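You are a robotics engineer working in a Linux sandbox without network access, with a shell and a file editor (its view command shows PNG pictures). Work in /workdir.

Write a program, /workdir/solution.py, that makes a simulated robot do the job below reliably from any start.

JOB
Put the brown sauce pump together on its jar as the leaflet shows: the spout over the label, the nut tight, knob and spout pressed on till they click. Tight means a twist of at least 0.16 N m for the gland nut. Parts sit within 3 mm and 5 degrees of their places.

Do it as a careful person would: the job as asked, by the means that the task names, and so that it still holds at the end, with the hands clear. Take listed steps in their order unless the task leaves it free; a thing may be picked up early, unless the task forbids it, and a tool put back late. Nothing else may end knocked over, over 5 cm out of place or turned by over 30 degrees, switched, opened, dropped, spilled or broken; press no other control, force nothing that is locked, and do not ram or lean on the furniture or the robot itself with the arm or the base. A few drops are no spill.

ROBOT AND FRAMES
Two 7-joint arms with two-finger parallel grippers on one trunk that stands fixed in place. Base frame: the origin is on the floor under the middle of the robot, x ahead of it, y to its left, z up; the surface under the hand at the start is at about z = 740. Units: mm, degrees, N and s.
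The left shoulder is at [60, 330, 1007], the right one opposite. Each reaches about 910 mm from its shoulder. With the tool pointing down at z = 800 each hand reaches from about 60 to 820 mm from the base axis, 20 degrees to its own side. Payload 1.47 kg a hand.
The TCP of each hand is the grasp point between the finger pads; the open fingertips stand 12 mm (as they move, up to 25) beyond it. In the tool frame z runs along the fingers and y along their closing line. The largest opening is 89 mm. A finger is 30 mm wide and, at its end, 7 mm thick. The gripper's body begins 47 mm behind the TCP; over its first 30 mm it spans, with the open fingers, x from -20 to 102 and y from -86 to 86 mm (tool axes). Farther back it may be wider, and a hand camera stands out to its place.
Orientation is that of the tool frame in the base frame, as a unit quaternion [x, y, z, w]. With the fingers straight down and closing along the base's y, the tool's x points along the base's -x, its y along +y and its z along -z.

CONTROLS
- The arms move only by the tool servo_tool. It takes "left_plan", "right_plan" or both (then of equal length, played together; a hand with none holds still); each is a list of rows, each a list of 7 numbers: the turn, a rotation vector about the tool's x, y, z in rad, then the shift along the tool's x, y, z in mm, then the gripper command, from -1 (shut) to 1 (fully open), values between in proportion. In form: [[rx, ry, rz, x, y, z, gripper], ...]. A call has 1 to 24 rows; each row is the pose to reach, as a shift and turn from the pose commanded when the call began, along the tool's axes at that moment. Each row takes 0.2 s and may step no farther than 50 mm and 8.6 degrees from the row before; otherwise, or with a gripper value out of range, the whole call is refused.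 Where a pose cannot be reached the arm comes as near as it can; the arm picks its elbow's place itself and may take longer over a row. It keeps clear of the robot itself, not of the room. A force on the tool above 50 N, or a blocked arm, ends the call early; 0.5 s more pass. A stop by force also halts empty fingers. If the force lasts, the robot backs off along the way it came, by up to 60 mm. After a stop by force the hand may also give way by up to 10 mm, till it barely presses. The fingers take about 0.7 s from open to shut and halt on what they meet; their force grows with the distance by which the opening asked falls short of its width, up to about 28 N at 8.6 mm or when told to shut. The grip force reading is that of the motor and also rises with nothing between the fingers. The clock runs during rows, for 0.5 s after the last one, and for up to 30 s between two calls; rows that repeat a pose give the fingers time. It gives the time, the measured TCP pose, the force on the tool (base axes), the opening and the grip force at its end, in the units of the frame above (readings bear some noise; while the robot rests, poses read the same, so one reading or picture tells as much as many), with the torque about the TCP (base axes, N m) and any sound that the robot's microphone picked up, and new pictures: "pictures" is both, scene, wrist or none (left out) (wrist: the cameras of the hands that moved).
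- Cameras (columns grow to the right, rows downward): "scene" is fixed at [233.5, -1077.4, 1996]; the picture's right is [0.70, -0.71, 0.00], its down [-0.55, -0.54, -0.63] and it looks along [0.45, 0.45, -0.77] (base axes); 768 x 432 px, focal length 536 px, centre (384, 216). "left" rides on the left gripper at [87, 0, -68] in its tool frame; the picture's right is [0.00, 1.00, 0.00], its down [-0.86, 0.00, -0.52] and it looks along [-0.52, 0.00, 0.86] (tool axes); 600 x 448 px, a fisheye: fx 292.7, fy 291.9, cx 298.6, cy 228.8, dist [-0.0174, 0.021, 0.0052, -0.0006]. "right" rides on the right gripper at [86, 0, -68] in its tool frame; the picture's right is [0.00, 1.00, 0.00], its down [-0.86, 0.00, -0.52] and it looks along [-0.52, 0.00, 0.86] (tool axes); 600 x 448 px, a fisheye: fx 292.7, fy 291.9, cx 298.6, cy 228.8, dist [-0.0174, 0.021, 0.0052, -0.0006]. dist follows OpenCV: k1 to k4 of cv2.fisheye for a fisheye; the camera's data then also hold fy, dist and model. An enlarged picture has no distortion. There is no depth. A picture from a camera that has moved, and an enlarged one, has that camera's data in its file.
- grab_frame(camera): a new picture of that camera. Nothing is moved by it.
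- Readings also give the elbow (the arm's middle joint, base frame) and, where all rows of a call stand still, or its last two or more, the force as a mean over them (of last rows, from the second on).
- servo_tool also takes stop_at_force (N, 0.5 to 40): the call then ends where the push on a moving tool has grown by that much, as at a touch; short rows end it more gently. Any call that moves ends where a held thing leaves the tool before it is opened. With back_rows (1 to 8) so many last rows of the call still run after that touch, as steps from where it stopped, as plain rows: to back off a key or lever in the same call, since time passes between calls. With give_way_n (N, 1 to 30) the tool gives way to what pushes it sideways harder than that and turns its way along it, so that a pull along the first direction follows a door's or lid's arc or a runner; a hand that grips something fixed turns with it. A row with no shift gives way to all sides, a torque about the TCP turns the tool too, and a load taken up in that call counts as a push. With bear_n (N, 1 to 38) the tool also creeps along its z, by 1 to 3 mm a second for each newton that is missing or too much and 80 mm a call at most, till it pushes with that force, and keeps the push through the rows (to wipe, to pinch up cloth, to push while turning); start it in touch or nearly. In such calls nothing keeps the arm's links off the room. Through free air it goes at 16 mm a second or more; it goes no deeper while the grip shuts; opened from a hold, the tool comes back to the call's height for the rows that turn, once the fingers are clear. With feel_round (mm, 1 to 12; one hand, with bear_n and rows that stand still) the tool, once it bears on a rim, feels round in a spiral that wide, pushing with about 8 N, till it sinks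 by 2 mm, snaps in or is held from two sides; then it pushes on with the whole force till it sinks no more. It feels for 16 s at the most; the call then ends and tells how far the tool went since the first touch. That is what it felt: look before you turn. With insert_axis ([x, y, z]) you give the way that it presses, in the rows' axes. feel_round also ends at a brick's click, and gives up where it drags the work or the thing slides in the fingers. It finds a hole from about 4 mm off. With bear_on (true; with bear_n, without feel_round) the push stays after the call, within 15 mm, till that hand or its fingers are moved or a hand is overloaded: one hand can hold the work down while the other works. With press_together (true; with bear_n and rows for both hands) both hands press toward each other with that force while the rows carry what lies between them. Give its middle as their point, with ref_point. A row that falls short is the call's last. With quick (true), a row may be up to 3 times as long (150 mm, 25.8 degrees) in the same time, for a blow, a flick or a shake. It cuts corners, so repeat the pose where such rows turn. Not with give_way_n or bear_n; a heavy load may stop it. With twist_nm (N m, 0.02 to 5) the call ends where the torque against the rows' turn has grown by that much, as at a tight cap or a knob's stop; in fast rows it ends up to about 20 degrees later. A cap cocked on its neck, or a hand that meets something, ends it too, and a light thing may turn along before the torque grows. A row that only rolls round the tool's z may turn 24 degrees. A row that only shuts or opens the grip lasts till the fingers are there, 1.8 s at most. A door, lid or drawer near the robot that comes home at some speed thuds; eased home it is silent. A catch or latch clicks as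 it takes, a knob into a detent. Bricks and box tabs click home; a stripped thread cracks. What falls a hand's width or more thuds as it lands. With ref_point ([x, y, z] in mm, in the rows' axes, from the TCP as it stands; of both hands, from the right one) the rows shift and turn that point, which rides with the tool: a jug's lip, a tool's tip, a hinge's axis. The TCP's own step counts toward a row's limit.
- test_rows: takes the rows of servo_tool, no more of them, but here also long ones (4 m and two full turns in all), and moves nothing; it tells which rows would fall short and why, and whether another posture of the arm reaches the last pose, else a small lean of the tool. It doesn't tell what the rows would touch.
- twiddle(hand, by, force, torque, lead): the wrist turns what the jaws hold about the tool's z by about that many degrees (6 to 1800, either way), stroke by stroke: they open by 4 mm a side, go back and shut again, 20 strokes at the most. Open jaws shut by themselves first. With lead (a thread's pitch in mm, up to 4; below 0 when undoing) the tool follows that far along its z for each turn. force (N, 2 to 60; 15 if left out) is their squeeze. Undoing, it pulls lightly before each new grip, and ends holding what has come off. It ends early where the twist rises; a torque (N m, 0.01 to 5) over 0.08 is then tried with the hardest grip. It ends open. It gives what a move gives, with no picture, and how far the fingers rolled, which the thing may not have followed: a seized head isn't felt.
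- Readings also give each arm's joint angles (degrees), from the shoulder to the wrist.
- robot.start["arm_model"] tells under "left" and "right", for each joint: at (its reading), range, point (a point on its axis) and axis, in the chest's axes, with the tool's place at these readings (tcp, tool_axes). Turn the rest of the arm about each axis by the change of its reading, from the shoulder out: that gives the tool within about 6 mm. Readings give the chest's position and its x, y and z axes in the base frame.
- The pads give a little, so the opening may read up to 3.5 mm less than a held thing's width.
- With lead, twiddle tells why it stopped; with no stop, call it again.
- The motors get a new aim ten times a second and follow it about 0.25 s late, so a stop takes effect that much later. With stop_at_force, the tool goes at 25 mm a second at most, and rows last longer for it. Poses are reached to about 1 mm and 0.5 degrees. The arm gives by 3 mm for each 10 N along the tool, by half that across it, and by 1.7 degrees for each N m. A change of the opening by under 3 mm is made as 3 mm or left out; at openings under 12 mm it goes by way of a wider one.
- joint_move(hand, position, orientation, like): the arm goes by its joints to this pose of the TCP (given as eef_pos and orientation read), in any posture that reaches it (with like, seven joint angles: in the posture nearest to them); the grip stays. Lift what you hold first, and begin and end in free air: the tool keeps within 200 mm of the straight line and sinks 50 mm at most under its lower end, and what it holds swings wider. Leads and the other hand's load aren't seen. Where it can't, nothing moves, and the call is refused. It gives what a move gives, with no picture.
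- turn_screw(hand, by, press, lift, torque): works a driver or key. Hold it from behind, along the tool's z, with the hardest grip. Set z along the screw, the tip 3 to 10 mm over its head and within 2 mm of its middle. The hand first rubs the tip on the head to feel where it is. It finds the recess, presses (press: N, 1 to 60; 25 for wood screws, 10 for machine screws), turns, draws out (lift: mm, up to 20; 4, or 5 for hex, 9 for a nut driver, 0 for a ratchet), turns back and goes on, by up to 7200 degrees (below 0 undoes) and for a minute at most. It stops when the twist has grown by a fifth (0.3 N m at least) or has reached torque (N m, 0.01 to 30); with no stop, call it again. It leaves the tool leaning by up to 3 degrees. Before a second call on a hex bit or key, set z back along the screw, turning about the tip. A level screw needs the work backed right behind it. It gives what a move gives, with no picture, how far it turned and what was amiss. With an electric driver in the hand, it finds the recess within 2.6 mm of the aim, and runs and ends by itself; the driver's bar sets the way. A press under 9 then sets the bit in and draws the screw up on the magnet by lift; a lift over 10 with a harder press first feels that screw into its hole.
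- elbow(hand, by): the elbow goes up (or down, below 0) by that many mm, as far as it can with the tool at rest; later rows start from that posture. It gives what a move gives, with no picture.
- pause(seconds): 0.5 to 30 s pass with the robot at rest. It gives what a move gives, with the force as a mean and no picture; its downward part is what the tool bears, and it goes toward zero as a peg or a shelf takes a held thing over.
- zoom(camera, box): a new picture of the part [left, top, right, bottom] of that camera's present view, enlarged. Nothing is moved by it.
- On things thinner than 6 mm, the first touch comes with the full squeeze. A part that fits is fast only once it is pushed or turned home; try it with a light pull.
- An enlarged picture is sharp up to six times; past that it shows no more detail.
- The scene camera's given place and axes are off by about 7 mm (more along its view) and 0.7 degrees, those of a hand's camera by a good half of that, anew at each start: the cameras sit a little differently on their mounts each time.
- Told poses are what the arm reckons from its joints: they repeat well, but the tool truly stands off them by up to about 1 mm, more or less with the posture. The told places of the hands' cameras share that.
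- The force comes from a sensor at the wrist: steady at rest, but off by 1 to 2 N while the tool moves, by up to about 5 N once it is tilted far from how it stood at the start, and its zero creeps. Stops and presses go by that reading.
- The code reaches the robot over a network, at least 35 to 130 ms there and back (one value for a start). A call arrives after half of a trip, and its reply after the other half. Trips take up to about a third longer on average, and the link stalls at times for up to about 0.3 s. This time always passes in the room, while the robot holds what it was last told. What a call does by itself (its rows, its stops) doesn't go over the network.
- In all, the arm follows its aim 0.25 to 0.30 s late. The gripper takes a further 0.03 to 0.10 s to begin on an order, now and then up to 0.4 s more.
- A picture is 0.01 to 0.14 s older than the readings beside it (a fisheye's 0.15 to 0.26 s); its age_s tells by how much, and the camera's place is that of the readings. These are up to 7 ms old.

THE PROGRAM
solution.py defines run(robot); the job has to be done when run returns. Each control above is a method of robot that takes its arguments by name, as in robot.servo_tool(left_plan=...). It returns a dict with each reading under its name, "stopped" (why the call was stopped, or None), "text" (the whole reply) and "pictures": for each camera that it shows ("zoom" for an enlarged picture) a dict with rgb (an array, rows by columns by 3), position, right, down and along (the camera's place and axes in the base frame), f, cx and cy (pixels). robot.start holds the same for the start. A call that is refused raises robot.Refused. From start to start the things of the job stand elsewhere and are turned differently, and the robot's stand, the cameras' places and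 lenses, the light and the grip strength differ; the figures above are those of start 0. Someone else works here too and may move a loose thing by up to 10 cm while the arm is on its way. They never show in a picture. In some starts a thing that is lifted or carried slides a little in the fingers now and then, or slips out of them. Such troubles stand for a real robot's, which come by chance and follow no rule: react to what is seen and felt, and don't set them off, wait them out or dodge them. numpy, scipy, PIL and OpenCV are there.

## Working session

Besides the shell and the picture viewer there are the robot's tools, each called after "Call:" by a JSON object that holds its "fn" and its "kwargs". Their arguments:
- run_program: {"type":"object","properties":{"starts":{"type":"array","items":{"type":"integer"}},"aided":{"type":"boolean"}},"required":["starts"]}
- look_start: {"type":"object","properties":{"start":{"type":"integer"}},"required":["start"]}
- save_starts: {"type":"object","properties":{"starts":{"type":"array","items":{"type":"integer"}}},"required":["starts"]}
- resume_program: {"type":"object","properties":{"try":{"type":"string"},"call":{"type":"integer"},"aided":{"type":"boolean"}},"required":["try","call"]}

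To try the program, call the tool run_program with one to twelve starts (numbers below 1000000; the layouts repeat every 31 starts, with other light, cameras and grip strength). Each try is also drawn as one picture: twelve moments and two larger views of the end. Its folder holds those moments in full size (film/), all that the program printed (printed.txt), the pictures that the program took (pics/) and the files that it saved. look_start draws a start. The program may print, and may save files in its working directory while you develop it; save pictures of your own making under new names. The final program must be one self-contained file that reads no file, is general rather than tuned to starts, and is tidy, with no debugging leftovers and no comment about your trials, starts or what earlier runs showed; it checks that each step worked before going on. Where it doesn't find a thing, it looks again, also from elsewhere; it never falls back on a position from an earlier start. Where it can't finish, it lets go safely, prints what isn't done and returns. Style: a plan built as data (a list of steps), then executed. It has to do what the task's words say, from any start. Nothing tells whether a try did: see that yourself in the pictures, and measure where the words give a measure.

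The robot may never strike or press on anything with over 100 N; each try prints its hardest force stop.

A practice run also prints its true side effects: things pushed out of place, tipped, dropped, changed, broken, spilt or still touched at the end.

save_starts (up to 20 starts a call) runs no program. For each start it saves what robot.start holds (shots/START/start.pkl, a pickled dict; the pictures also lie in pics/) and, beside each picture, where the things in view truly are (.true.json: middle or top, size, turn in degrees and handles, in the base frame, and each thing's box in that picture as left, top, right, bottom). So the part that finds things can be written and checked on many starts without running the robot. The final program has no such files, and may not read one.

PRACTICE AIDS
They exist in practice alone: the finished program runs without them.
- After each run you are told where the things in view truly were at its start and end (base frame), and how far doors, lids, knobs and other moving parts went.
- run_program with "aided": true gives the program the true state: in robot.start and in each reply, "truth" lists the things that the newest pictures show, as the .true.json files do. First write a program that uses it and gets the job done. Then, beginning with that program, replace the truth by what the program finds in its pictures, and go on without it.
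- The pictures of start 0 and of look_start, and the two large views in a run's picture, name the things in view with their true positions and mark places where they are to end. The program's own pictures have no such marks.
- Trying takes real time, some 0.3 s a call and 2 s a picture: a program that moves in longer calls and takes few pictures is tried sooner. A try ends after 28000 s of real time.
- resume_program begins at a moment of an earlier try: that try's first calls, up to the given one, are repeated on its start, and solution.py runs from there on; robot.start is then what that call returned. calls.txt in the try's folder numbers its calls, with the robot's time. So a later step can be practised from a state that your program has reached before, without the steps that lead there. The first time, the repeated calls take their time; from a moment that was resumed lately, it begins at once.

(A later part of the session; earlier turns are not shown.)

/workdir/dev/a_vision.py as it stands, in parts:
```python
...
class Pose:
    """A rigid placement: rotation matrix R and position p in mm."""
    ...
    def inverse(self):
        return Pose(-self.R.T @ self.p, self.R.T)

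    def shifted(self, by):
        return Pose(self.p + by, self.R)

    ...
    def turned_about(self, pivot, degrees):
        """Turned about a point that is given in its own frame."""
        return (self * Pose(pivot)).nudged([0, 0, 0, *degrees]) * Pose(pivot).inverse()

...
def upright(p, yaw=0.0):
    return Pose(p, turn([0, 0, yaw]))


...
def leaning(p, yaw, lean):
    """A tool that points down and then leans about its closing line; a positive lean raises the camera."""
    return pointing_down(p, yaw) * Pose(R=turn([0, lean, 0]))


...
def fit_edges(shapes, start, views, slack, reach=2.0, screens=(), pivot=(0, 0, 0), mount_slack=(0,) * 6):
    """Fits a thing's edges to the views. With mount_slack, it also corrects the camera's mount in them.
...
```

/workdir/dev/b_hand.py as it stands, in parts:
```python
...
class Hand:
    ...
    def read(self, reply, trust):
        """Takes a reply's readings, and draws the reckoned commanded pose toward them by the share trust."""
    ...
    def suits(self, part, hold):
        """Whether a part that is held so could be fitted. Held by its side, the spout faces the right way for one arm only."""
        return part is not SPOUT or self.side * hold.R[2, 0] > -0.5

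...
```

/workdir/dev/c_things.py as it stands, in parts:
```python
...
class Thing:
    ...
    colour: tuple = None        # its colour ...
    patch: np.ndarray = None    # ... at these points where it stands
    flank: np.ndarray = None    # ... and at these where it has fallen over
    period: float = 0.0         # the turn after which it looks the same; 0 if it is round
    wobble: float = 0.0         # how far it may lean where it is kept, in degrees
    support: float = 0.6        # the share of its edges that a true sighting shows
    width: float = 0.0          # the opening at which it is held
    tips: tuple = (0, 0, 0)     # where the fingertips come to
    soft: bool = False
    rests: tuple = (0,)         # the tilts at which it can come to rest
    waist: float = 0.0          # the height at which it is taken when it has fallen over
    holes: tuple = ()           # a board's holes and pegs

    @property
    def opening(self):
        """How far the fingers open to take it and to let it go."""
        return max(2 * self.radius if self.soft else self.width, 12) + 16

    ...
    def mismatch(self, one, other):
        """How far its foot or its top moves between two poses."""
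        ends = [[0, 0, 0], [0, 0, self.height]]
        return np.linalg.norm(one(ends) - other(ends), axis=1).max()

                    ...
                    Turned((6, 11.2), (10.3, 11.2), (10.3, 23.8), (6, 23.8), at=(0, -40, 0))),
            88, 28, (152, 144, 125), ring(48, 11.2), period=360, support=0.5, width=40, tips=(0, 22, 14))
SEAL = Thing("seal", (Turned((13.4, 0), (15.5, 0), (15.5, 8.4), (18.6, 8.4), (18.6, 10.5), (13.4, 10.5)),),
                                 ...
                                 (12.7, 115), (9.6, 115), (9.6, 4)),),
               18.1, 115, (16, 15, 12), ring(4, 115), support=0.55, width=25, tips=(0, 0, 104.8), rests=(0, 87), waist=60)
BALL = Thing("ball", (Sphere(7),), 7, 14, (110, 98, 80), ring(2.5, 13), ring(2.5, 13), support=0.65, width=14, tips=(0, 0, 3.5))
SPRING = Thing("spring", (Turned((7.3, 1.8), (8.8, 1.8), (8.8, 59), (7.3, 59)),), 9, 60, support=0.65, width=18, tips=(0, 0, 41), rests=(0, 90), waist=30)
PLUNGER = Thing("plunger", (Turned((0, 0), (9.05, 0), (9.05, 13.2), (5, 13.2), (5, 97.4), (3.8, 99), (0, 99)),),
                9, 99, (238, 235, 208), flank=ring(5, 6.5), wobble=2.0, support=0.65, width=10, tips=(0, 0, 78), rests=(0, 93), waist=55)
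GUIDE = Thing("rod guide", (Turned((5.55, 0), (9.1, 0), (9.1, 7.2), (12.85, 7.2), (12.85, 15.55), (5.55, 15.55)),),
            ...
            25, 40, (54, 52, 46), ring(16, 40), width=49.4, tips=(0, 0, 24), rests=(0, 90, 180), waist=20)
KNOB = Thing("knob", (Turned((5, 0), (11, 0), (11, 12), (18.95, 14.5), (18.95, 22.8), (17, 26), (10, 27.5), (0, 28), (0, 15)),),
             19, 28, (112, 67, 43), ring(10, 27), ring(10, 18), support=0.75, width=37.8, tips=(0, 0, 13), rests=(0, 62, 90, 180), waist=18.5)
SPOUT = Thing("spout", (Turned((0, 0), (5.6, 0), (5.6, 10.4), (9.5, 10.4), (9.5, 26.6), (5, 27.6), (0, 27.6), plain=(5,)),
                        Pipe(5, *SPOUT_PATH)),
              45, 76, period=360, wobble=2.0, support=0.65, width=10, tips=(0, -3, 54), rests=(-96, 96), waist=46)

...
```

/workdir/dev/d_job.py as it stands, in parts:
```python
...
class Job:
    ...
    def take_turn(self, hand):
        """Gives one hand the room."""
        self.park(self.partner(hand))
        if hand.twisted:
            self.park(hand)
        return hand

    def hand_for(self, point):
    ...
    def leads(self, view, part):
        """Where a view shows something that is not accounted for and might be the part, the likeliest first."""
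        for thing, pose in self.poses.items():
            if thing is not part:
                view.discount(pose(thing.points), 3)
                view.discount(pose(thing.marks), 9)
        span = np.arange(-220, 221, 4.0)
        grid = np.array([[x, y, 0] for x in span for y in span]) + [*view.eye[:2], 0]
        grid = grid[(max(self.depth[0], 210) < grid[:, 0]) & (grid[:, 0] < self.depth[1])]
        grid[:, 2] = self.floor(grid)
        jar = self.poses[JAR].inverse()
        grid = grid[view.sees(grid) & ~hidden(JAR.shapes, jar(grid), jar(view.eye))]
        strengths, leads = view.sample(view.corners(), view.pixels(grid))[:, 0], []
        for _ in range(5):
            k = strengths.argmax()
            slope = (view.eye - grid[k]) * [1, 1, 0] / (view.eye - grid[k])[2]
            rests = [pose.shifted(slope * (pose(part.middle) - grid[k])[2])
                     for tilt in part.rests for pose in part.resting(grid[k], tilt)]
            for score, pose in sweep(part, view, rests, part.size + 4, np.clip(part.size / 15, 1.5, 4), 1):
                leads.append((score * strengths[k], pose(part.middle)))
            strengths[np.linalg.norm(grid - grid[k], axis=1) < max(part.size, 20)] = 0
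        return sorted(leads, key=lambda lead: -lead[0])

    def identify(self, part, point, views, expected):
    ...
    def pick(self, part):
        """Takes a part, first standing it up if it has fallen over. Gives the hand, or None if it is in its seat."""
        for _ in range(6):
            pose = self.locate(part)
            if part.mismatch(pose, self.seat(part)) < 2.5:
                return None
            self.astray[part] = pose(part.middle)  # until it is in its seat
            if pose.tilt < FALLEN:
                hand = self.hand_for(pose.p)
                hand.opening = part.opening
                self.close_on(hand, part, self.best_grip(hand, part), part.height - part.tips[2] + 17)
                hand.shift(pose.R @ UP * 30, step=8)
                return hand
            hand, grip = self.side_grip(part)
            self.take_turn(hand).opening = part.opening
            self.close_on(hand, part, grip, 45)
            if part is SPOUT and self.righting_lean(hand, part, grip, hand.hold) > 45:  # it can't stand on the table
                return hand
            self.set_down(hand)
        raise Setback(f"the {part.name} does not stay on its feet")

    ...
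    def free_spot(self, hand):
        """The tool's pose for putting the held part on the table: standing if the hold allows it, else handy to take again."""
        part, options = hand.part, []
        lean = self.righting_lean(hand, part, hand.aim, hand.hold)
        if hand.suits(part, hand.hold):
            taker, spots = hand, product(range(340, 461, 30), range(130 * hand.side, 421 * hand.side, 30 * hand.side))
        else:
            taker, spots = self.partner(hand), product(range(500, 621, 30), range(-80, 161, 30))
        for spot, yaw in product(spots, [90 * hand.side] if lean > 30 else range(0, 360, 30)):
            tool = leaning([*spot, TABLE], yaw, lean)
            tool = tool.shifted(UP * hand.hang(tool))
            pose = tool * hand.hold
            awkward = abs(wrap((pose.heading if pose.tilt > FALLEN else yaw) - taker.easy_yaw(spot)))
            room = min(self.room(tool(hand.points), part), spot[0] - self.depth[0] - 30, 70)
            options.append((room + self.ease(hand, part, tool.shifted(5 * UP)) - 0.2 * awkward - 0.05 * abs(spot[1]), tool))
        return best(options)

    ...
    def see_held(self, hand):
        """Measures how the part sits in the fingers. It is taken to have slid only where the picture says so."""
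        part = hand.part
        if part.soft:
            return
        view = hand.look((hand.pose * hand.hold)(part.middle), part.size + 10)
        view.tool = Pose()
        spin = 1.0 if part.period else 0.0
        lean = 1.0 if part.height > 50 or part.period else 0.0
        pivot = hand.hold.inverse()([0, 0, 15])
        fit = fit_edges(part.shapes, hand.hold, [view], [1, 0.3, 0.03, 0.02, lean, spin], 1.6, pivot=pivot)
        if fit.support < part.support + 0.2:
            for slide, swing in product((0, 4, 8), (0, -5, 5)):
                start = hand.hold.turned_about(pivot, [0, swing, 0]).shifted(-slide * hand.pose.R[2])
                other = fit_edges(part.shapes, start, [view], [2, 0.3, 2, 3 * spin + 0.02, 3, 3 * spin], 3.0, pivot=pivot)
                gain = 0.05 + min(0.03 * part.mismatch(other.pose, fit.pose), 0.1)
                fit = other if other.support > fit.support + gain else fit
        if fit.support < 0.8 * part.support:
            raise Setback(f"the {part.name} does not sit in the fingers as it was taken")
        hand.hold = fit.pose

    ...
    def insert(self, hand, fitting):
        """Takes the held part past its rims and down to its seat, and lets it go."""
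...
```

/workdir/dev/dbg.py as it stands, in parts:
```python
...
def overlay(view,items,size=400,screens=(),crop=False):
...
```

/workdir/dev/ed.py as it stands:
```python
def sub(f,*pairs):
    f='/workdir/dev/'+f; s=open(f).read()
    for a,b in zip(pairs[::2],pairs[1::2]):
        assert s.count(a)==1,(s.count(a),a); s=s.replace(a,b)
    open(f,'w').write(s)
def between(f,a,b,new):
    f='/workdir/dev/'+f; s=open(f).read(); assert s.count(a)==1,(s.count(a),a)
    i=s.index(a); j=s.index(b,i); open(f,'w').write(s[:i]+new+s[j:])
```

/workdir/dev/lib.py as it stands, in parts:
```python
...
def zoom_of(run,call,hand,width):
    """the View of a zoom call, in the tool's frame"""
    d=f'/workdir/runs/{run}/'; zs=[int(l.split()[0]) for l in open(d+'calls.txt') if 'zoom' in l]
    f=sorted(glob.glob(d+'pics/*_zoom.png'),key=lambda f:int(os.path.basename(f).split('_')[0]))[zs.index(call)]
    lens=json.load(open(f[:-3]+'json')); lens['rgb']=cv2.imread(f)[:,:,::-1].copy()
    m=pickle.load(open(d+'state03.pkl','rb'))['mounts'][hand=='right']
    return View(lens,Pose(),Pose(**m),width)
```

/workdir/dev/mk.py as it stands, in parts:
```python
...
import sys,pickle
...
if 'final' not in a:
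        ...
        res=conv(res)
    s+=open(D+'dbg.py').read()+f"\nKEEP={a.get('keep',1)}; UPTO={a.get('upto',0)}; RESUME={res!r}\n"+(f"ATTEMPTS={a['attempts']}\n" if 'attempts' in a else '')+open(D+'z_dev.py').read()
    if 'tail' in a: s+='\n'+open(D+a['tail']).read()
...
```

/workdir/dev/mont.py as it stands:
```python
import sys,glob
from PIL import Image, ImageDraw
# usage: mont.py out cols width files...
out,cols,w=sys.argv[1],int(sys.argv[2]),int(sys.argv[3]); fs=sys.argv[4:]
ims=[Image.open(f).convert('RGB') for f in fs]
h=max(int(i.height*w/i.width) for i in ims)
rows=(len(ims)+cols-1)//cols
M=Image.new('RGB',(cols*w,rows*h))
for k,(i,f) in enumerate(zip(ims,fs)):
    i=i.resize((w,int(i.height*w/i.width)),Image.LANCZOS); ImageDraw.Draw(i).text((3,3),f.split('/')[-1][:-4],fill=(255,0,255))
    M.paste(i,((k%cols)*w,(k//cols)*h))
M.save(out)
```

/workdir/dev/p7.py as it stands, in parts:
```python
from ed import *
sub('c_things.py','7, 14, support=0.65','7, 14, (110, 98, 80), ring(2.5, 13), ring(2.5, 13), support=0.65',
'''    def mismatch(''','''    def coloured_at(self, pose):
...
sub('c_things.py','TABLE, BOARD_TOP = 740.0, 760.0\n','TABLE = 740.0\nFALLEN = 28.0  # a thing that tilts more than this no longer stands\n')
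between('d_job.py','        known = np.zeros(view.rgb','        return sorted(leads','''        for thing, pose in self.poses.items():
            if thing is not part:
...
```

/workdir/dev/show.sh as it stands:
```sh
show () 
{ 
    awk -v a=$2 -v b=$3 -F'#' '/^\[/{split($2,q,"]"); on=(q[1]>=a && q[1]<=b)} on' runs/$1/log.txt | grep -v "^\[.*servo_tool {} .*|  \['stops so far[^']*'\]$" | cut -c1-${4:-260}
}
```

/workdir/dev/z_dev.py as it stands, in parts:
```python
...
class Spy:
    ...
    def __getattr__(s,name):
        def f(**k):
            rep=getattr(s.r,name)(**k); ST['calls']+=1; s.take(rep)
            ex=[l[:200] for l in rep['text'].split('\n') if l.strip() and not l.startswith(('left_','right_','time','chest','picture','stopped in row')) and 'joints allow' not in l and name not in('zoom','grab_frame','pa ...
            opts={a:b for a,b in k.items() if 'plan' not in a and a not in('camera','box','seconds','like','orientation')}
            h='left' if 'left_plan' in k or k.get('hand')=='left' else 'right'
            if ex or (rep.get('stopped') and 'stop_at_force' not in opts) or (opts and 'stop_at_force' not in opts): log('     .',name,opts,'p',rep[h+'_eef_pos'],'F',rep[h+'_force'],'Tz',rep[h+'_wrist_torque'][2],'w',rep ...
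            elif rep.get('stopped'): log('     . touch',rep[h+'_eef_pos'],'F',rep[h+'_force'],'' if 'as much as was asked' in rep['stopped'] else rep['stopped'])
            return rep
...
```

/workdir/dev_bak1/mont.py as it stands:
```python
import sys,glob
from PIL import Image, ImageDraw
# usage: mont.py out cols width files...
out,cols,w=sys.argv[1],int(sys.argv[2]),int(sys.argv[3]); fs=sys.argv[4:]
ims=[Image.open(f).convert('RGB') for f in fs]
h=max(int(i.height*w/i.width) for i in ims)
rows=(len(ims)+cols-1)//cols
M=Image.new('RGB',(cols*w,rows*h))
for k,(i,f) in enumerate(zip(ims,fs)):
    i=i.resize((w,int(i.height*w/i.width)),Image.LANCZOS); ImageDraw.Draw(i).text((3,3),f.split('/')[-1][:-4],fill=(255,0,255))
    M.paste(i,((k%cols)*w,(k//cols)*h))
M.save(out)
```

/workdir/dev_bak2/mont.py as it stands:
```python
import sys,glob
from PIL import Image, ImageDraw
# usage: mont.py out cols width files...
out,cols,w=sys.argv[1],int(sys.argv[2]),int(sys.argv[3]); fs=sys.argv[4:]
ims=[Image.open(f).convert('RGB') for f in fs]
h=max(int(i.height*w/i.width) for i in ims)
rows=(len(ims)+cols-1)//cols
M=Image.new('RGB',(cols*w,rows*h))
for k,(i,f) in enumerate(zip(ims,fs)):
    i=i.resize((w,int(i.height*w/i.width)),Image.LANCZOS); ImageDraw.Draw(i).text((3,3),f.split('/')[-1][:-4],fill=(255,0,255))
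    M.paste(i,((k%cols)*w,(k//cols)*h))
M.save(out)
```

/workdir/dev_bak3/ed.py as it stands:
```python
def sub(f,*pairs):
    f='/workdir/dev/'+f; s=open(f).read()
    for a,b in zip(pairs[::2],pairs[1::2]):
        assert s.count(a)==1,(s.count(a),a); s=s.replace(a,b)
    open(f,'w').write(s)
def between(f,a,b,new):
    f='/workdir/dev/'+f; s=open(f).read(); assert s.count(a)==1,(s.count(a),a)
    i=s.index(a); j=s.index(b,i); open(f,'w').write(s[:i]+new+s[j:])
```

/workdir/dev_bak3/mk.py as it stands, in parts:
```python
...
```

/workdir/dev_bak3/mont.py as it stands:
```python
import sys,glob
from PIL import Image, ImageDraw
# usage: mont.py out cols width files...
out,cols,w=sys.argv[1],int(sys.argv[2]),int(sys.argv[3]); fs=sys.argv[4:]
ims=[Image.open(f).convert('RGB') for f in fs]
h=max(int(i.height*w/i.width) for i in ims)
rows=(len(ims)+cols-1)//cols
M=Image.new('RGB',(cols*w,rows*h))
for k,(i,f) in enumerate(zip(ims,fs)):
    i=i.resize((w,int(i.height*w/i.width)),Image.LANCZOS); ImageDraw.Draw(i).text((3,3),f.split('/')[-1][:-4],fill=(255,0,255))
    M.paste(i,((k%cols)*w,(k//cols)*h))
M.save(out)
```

```bash
cd /workdir/dev && python3 - <<'E'
from ed import *
sub('c_things.py',"(18.95, 14.5), (18.95, 22.8), (17, 26)","(18.95, 15), (18.95, 22.8), (17, 25.6)",
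"    soft: bool = False\n","    rocks: tuple = (0, 0)       # how far it may tip between the fingers, sideways and forward, in degrees\n    soft: bool = False\n",
"width=40, tips=(0, 22, 14))","width=40, tips=(0, 22, 14), rocks=(0, 1))",
"tips=(0, 0, 104.8), ","tips=(0, 0, 104.8), rocks=(0, 1), ","tips=(0, 0, 41), ","tips=(0, 0, 41), rocks=(0, 1), ",
"tips=(0, 0, 78), ","tips=(0, 0, 78), rocks=(0, 1), ","tips=(0, 0, 13), ","tips=(0, 0, 13), rocks=(3, 1.5), ","tips=(0, -3, 54), ","tips=(0, -3, 54), rocks=(0, 1), ")
sub('d_job.py',"        lean = 1.0 if part.height > 50 or part.period else 0.0\n","",
"[1, 0.3, 0.03, 0.02, lean, spin], 1.6,","[1, 0.3, 0.03, *part.rocks, spin], 1.6 + part.rocks[0] / 3,",
"3 * spin + 0.02, 3, 3 * spin]","3 * spin + part.rocks[0], 3, 3 * spin]")
E
cd ..; . dev/show.sh; grep -A300 "== press the spout" runs/036_start64/log.txt | grep -v "recognise\|sweep\|see_board\|joint_move" | cut -c1-230 | head -60
```

```text
[1042 #609] == press the spout in
[1059 #619]    open_to 0 -> w 10.0 sq 28.9 p [ 708.1 -125.5  830. ] F [ 1.1  0.8 -0.6]
[1059 #619]    close_on right spout w 10.0 yaw -177 lean 8 reach 74 err [0.4 0.7 0.4] F [ 1.1  0.8 -0.6] J [ 46.  52. -41.  78.  35.  55.  -3.]
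[1062 #621]      . servo_tool {} p [657.2, -105.5, 858.8] F [1.1, 0.8, -0.5] Tz -0.03 w 0.0 | stopped in row 6 (right hand): the held thing left the tool; the commanded pose is now the measured one []
[1062 #621] !! SETBACK the spout has slipped out of the fingers
[1062 #622]   WORLD spout [685.0, -127.0] z[739.0, 829.0] yaw -87.0 tilt 9 -> [675.0, -124.0] z[755.0, 782.0] yaw 51.0 tilt 96
[1066 #624] == press the spout in
[1096 #640]    leads spout eye [ 552.  -70. 1116.] 0.30[ 677. -123.  768.] 0.22[ 676. -126.  768.] 0.07[473.  34. 748.] 0.06[ 675. -123.  748.] 0.05[539. -21. 748.]TRUE [675.0, -124.0, 768.0] tilt 96
[1121 #652]    examine v81 spout at [ 677. -123.  768.] -> OK [ 676.4 -123.8  768.4] tilt 96 sup 0.64 n 993 TRUE [675.0, -124.0, 768.0] tilt 96 14s
[1121 #652]    side_grip right yaw -129 hold [ 0.   0.  19.3] lean 0 -> 0
[1150 #658]    open_to 0 -> w 10.0 sq 27.8 p [ 695.9 -149.3  787.5] F [ 0.8  1.2 -0.7]
[1150 #658]    close_on right spout w 10.0 yaw -129 lean 0 reach 60 err [0.3 0.2 0.6] F [ 0.8  1.2 -0.7] J [ 20.  49.  -7.  74.   6.  56. -38.]
[1165 #663]      . touch [590.7, 70.4, 767.5] F [1.4, 0.8, 0.1] 
[1165 #663]    let_go foot [629.9  93.4 752.4] F [1.4 0.8 0.1]
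[1166 #664]    open_to 28 -> w 27.5 sq 0.1 p [590.7  70.3 767.5] F [ 1.1  0.9 -0.5]
[1210 #689]    examine v85 spout at [582. 101. 749.] -> OK [580.7  99.8 748.4] tilt 96 sup 0.74 n 943 TRUE [580.0, 100.0, 748.0] tilt 96 14s
[1210 #689]    side_grip left yaw 33 hold [11. -0. 21.] lean -28 -> 68
[1235 #693]    open_to 0 -> w 10.0 sq 27.9 p [590.9  67.9 773.2] F [-0.1 -0.5  3.4]
[1235 #693]    close_on left spout w 10.0 yaw 33 lean 28 reach 180 err [ 0.3 -1.5  2.3] F [-0.1 -0.5  3.4] J [ 59.  38. -29. 111. -20.  26. -93.]
[1252 #698]    v86 see_held spout sup 0.13 n 140 p [-30.    0.8  41.2] yaw -179.1 d [ 1.1 -0.6  0.9] [0.  1.6 0.4] TRUE [298.0, 46.0] z[919.0, 999.0] yaw -107.0 tilt 4
[1252 #698]    v86 see_held spout sup 0.22 n 143 p [-30.5   2.9  41.3] yaw -177.1 d [0.6 1.6 1. ] [-6.2  0.7  2.4] TRUE [298.0, 46.0] z[919.0, 999.0] yaw -107.0 tilt 4
[1252 #698]    v86 see_held spout sup 0.16 n 152 p [-32.1   3.3  38.4] yaw -178.2 d [1.  1.9 0.9] [-6.7  0.1  1.3] TRUE [298.0, 46.0] z[919.0, 999.0] yaw -107.0 tilt 4
[1252 #698]    v86 see_held spout sup 0.22 n 143 p [-31.7  -0.1  42.4] yaw -174.0 d [-3.  -1.5 -0.5] [-2.8 -4.5  5.6] TRUE [298.0, 46.0] z[919.0, 999.0] yaw -107.0 tilt 4
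[1252 #698]    v86 see_held spout sup 0.23 n 142 p [-35.5  -0.2  45.2] yaw -174.5 d [-0.8 -1.6  3.4] [-2.1 -0.4  5. ] TRUE [298.0, 46.0] z[919.0, 999.0] yaw -107.0 tilt 4
[1252 #698]    v86 see_held spout sup 0.22 n 143 p [-34.   -4.3  40. ] yaw -169.8 d [ 2.8 -5.7  1. ] [-0.1  0.2  9.8] TRUE [298.0, 46.0] z[919.0, 999.0] yaw -107.0 tilt 4
[1252 #698]    v86 see_held spout sup 0.24 n 134 p [-34.   -1.8  45.4] yaw -175.6 d [-1.5 -3.2  1. ] [ 2.  -1.3  3.8] TRUE [298.0, 46.0] z[919.0, 999.0] yaw -107.0 tilt 4
[1252 #698]    v86 see_held spout sup 0.21 n 142 p [-41.4  -2.   39.1] yaw -174.3 d [-2.9 -3.4 -4.2] [ 1.8 -7.3  5.1] TRUE [298.0, 46.0] z[919.0, 999.0] yaw -107.0 tilt 4
[1252 #698]    v86 see_held spout sup 0.21 n 145 p [-41.7  -1.9  39.2] yaw -174.5 d [-1.1 -3.2 -1.3] [ 1.3 -2.5  5.1] TRUE [298.0, 46.0] z[919.0, 999.0] yaw -107.0 tilt 4
[1252 #698]    v86 see_held spout sup 0.25 n 132 p [-38.2  -0.6  48.7] yaw -175.6 d [-2.1 -2.   2.8] [ 0.9 -1.5  3.8] TRUE [298.0, 46.0] z[919.0, 999.0] yaw -107.0 tilt 4
[1252 #698] !! SETBACK the spout does not sit in the fingers as it was taken
[1252 #699]   WORLD spout [675.0, -124.0] z[755.0, 782.0] yaw 51.0 tilt 96 -> [298.0, 46.0] z[919.0, 999.0] yaw -107.0 tilt 4
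[1274 #705]      . touch [339.9, 220.0, 785.7] F [-0.3, 0.1, 0.6] 
[1274 #705]    let_go foot [338.6 194.1 741.9] F [-0.3  0.1  0.6]
[1275 #706]    open_to 28 -> w 27.5 sq 0.1 p [339.9 219.9 785.6] F [-0.6  0.1 -0.4]
[1278 #708] == press the spout in
[1284 #709]      . servo_tool {} p [380.8, 400.7, 1049.0] F [-0.5, 0.5, 0.0] Tz 0.0 w 27.5 |  ['heard: thud, thud, thud']
[1322 #733]    examine v90 spout at [308. 195. 780.] -> none [305.4 193.8 773.5] tilt 3 sup 0.03 n 779 TRUE [160.0, -89.0, 54.0] tilt 96 3s
[1329 #736]    leads spout eye [ 222.  165. 1117.] 0.16[182.  71. 748.] 0.10[329.  11. 748.] 0.06[196. 106. 748.] 0.05[201.  20. 748.] 0.05[274.  70. 847.]TRUE [160.0, -89.0, 54.0] tilt 96
[1356 #748]    examine v92 spout at [182.  71. 748.] -> none [192.6  48.7 743.4] tilt 100 sup 0.24 n 1007 TRUE [160.0, -89.0, 54.0] tilt 96 15s
[1378 #752]    leads spout eye [ 298.  101. 1117.] 0.19[193.  80. 748.] 0.15[192.  83. 748.] 0.08[276.  42. 847.] 0.05[280.  44. 847.] 0.02[ 511. -120.  748.]TRUE [160.0, -89.0, 54.0] tilt 96
[1406 #764]    examine v94 spout at [193.  80. 748.] -> none [201.3  59.1 742.6] tilt 91 sup 0.21 n 958 TRUE [160.0, -89.0, 54.0] tilt 96 14s
[1426 #767]    leads spout eye [ 310.  344. 1116.] 0.10[200. 336. 748.] 0.06[195. 330. 748.] 0.02[531. 442. 748.] 0.02[524. 376. 748.] 0.02[524. 295. 748.]TRUE [160.0, -89.0, 54.0] tilt 96
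[1441 #770]    leads spout eye [ 510.   88. 1116.] 0.11[477.  49. 847.] 0.07[473.  40. 748.] 0.05[ 514. -122.  748.] 0.02[650. 208. 748.] 0.02[754. -28. 748.]TRUE [160.0, -89.0, 54.0] tilt 96
[1469 #783]    examine v97 spout at [477.  49. 847.] -> none [466.4  62.4 834.6] tilt 84 sup 0.21 n 513 TRUE [160.0, -89.0, 54.0] tilt 96 28s
[1506 #788]    leads spout eye [ 285.  -75. 1117.] 0.23[194. -58. 748.] 0.18[195. -35. 748.] 0.17[195. -55. 748.] 0.10[282.   2. 847.] 0.06[276.  58. 748.]TRUE [160.0, -89.0, 54.0] tilt 96
[1532 #800]    examine v99 spout at [194. -58. 748.] -> none [192.3 -41.4 736.7] tilt 82 sup 0.27 n 964 TRUE [160.0, -89.0, 54.0] tilt 96 14s
[1567 #813]    examine v100 spout at [195. -35. 748.] -> none [192.4 -23.3 735.1] tilt 81 sup 0.24 n 942 TRUE [160.0, -89.0, 54.0] tilt 96 14s
[1588 #817]    leads spout eye [ 515.  342. 1116.] 0.06[525. 370. 768.] 0.03[538. 440. 748.] 0.02[618. 511. 748.] 0.02[745. 507. 748.]TRUE [160.0, -89.0, 54.0] tilt 96
[1607 #821]    leads spout eye [ 505.  -75. 1116.] 0.09[442.  10. 847.] 0.09[470.  30. 748.] 0.08[470.  30. 748.] 0.06[470.  30. 748.] 0.02[755. -35. 748.]TRUE [160.0, -89.0, 54.0] tilt 96
[1623 #824]    leads spout eye [ 308. -283. 1115.] 0.09[ 201. -299.  748.] 0.06[ 201. -298.  748.] 0.04[477. -33. 748.] 0.02[ 480. -285.  748.] 0.02[423. -69. 748.]TRUE [160.0, -89.0, 54.0] tilt 96
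[1639 #827]    leads spout eye [ 519. -304. 1116.] 0.03[ 518. -269.  748.] 0.03[ 696. -264.  748.] 0.03[ 605. -272.  748.] 0.02[ 703. -258.  768.] 0.02[774. -68. 768.]TRUE [160.0, -89.0, 54.0] tilt 96
[1656 #829]      . servo_tool {} p [217.6, 345.5, 927.9] F [0.1, 0.9, 0.3] Tz -0.01 w 88.3 |  ["left hand out of reach, approached as far as the arm can: row 8 (row 8: the arm would meet the robot's body; short by 7.0 mm and 0.0 d
[1672 #842]    examine v105 spout at [282.   2. 847.] -> none [264.6   3.5 751.9] tilt 91 sup 0.09 n 1051 TRUE [160.0, -89.0, 54.0] tilt 96 14s
[1703 #854]    examine v106 spout at [329.  11. 748.] -> none [344.8  11.2 755.9] tilt 90 sup 0.36 n 97 TRUE [160.0, -89.0, 54.0] tilt 96 28s
[1746 #866]    examine v107 spout at [442.  10. 847.] -> none [432.5  25.8 746.8] tilt 93 sup 0.47 n 59 TRUE [160.0, -89.0, 54.0] tilt 96 23s
[1781 #873]      . servo_tool {} p [197.3, -318.7, 969.0] F [0.6, 0.3, -1.1] Tz -0.02 w 88.3 |  ["right hand out of reach, approached as far as the arm can: row 13 (row 13: the arm would meet the robot's body; short by 16.0 mm and
[1796 #885]    examine v108 spout at [470.  30. 748.] -> none [468.3  26.8 747.8] tilt 100 sup 0.26 n 407 TRUE [160.0, -89.0, 54.0] tilt 96 27s
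[1838 #897]    examine v109 spout at [276.  42. 847.] -> none [299.9  54.6 741.2] tilt 98 sup 0.11 n 872 TRUE [160.0, -89.0, 54.0] tilt 96 14s
[1838 #897] !! SETBACK the spout is not to be seen
[1855 #900] == press the spout in
```

```bash
cd /workdir; python3 dev/mont.py /tmp/m.png 3 600 runs/036_start64/v086_spout_see_held.jpg runs/036_start64/v085*.jpg $(ls runs/034_start1/v*spout_see_held.jpg | tail -1); grep -h "side_grip.*-> [5-7]\|see_held spout\|close_on.*spout" runs/034_start1/log.txt | cut -c1-200 | tail -14
```

```text
[764 #483]    side_grip left yaw 270 hold [ 0.   0.  19.9] lean -21 -> 68
[1125 #664]    close_on right spout w 10.1 yaw -171 lean 9 reach 58 err [-0.1  0.1  0.6] F [ 0.6 -0.7  1.7] J [ 41.  48. -18.  73.  13.  52.  13.]
[1194 #700]    side_grip right yaw -201 hold [11.  -0.  20.5] lean -28 -> 68
[1224 #710]    close_on right spout w 10.1 yaw -201 lean 28 reach 214 err [1.1 0.4 2.3] F [ 0.9 -0.6  4.4] J [ 53.  27. -19. 117.  37.  61.  30.]
[1241 #715]    v84 see_held spout sup 0.35 n 144 p [-30.8   3.2  39.5] yaw -2.1 d [ 0.6  2.4 -0.6] [ 0.  -1.1 -3.5] TRUE [272.0, 103.0] z[919.0, 1001.0] yaw -84.0 tilt 6
[1241 #715]    v84 see_held spout sup 0.38 n 132 p [-29.4  -0.9  40.7] yaw 0.7 d [ 1.9 -1.6  0.6] [ 5.3  0.3 -0.8] TRUE [272.0, 103.0] z[919.0, 1001.0] yaw -84.0 tilt 6
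[1241 #715]    v84 see_held spout sup 0.31 n 138 p [-30.8   1.1  41.1] yaw 3.2 d [2.6 0.4 3.9] [-3.6  6.4  1.3] TRUE [272.0, 103.0] z[919.0, 1001.0] yaw -84.0 tilt 6
[1241 #715]    v84 see_held spout sup 0.47 n 131 p [-31.1  -0.8  43.9] yaw 4.5 d [-2.1 -1.5  1.1] [-0.5  0.7  2.6] TRUE [272.0, 103.0] z[919.0, 1001.0] yaw -84.0 tilt 6
[1241 #715]    v84 see_held spout sup 0.47 n 131 p [-33.1  -1.3  45.4] yaw 5.0 d [ 1.9 -2.   3.8] [-0.3  5.3  3.1] TRUE [272.0, 103.0] z[919.0, 1001.0] yaw -84.0 tilt 6
[1241 #715]    v84 see_held spout sup 0.35 n 133 p [-40.   -0.1  35.6] yaw 0.0 d [-2.9 -0.9 -3.2] [ 4.6 -6.6 -1. ] TRUE [272.0, 103.0] z[919.0, 1001.0] yaw -84.0 tilt 6
[1241 #715]    v84 see_held spout sup 0.88 n 127 p [-30.4  -1.4  43.2] yaw 1.8 d [ 2.3 -2.1 -1.1] [5.5 0.6 0. ] TRUE [272.0, 103.0] z[919.0, 1001.0] yaw -84.0 tilt 6
[1241 #715]    v84 see_held spout sup 0.58 n 138 p [-39.6  -1.7  40.5] yaw 2.4 d [-0.8 -2.4 -2.6] [ 5.7 -3.   0.9] TRUE [272.0, 103.0] z[919.0, 1001.0] yaw -84.0 tilt 6
[1241 #715]    v84 see_held spout sup 0.32 n 140 p [-42.2  -1.3  41.6] yaw 3.7 d [-1.4 -2.   1.3] [0.2 0.2 2.5] TRUE [272.0, 103.0] z[919.0, 1001.0] yaw -84.0 tilt 6
[1241 #715]    v84 see_held spout sup 0.59 n 133 p [-36.2  -1.2  47.6] yaw 2.6 d [ 0.2 -1.9  1.9] [ 4.  -0.6  0.8] TRUE [272.0, 103.0] z[919.0, 1001.0] yaw -84.0 tilt 6
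```

View /tmp/m.png

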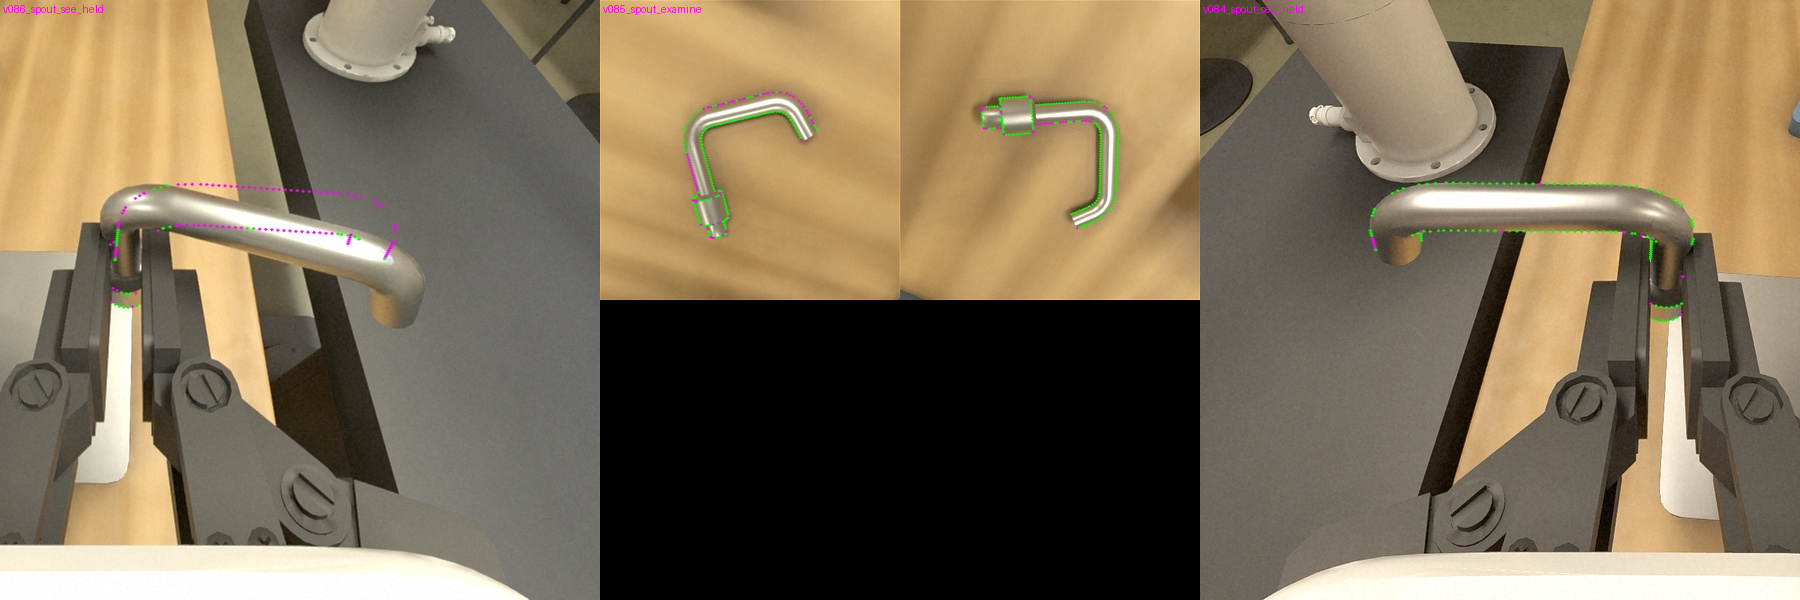

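```bash
cd /workdir/dev && python3 - <<'E'
from ed import *
sub('d_job.py','''            for slide, swing in product((0, 4, 8), (0, -5, 5)):
                start = hand.hold.turned_about(pivot, [0, swing, 0]).shifted(-slide * hand.pose.R[2])
''','''            rolls = range(-30, 31, 6) if part.period and hand.hold.tilt < 135 else [0]  # a tube held by its side can roll
            for slide, swing, roll in product((0, 4, 8), (0, -5, 5), rolls):
                start = hand.hold.turned_about(pivot, [0, swing, 0]).shifted(-slide * hand.pose.R[2]) * upright([0, 0, 0], roll)
''',
'''        if hand.suits(part, hand.hold):
            taker,''','''        if part is SPOUT and lean > 45:  # it can't stand on the table
            lean -= part.rests[1]
        if hand.suits(part, hand.hold):
            taker,''',
"> 45:  # it can't stand on the table\n                return hand","> 45:\n                return hand",
'''        grid = grid[(max(self.depth[0], 210) < grid[:, 0]) & (grid[:, 0] < self.depth[1])]
''','''        near, far = max(self.depth[0], 210), self.depth[1]
        grid = grid[(near < grid[:, 0]) & (grid[:, 0] < far)]
''',"        return sorted(leads, key=lambda lead: -lead[0])\n","        return sorted((lead for lead in leads if lead[1][0] > near), key=lambda lead: -lead[0])\n")
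E
cat > q12.py <<'E'
exec(open('/workdir/dev/lib.py').read())
from itertools import product
for run,call,hand,p,yaw,lean in(('036_start64',698,'left',None,0,0),('034_start1',715,'right',None,0,0)):
    v=zoom_of(run,call,hand,10); part=SPOUT
    s=1 if hand=='left' else -1
    tool=leaning([0,0,0],90*s,68); hold=Pose([-31.1,1.4 if s>0 else .8,40.3],(tool.inverse()*upright([0,0,0],-90)).R)
    print(hold.tilt,hold.R.round(2))
    pivot=hold.inverse()([0,0,15]); t=time.time(); spin=1
    fit=fit_edges(part.shapes,hold,[v],[1,.3,.03,0,1,1],1.6,pivot=pivot); print(fit.support)
    for slide,swing,roll in product((0,4,8),(0,-5,5),range(-30,31,6)):
        start=hold.turned_about(pivot,[0,swing,0]).shifted(-slide*tool.R[2])*upright([0,0,0],roll)
        o=fit_edges(part.shapes,start,[v],[2,.3,2,3,3,3],3.0,pivot=pivot)
        gain=0.05+min(0.03*part.mismatch(o.pose,fit.pose),.1)
        if o.support>fit.support+gain: fit=o; print(slide,swing,roll,'%.2f'%o.support,o.count,(tool*o.pose).p-(tool*hold).p,(tool*o.pose).yaw,(tool*o.pose).tilt)
    print(time.time()-t); cv2.imwrite(f'/tmp/s{call}.jpg',overlay(v,[(part.shapes,fit.pose)],600)[:,:,::-1])
E
python3 q12.py; python3 mont.py /tmp/m.png 2 600 /tmp/s698.jpg /tmp/s715.jpg
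```

```text
111.99999999999999 [[ 0.37 -0.    0.93]
 [-0.   -1.    0.  ]
 [ 0.93 -0.   -0.37]]
0.16058394160583941
0 0 -30 0.29 116 [ 0.42 -1.35  1.05] -115.30827975838115 2.3630101442662106
0 0 -24 0.88 123 [ 0.31 -2.79 -1.77] -106.63829450206048 4.664913861825477
8.331552743911743
111.99999999999999 [[-0.37  0.    0.93]
 [ 0.    1.    0.  ]
 [-0.93  0.   -0.37]]
0.39436619718309857
0 0 6 0.89 131 [-0.49  2.6   1.  ] -89.57037564112119 5.967753909077519
8.150084972381592
```

View /tmp/m.png

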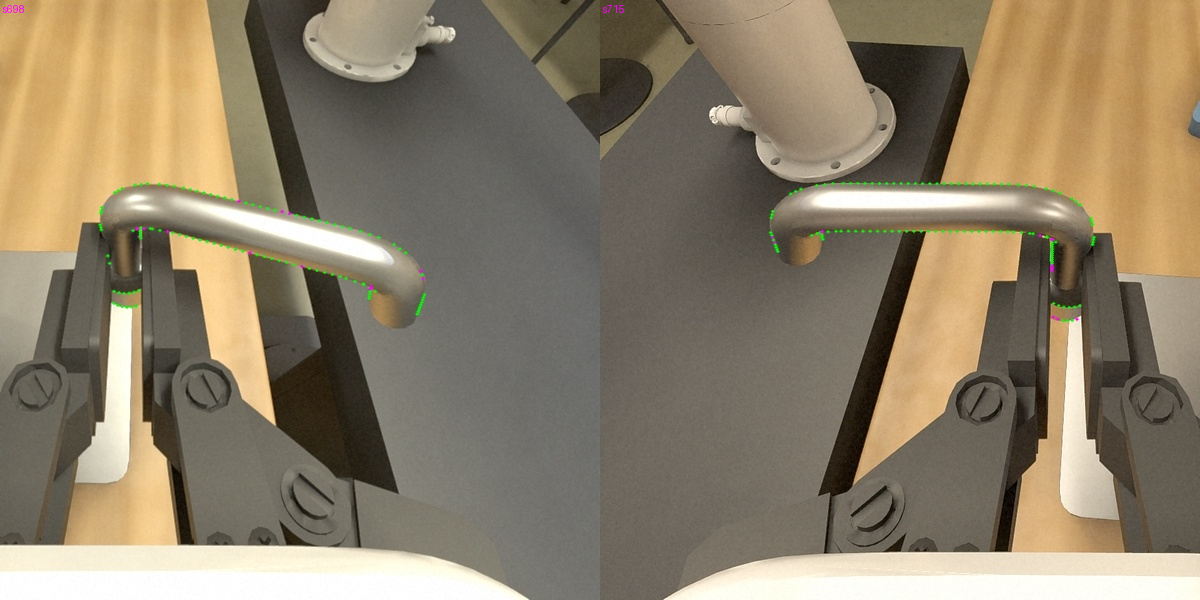

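```bash
cd /workdir && python3 - <<'E'
import sys; sys.path.insert(0,'dev')
from ed import *
sub('z_dev.py',"if l.strip() and not l.startswith(('left_','right_','time','chest','picture','stopped in row'))","if l.strip() and not l.startswith(('left_','right_','time','chest','picture','stopped in row','stops so far'))")
E
rm -rf dev_bak4; mkdir dev_bak4; cp dev/[abcdz]_*.py dev_bak4; python3 dev/mk.py keep=0
```

```text
(no output)
```

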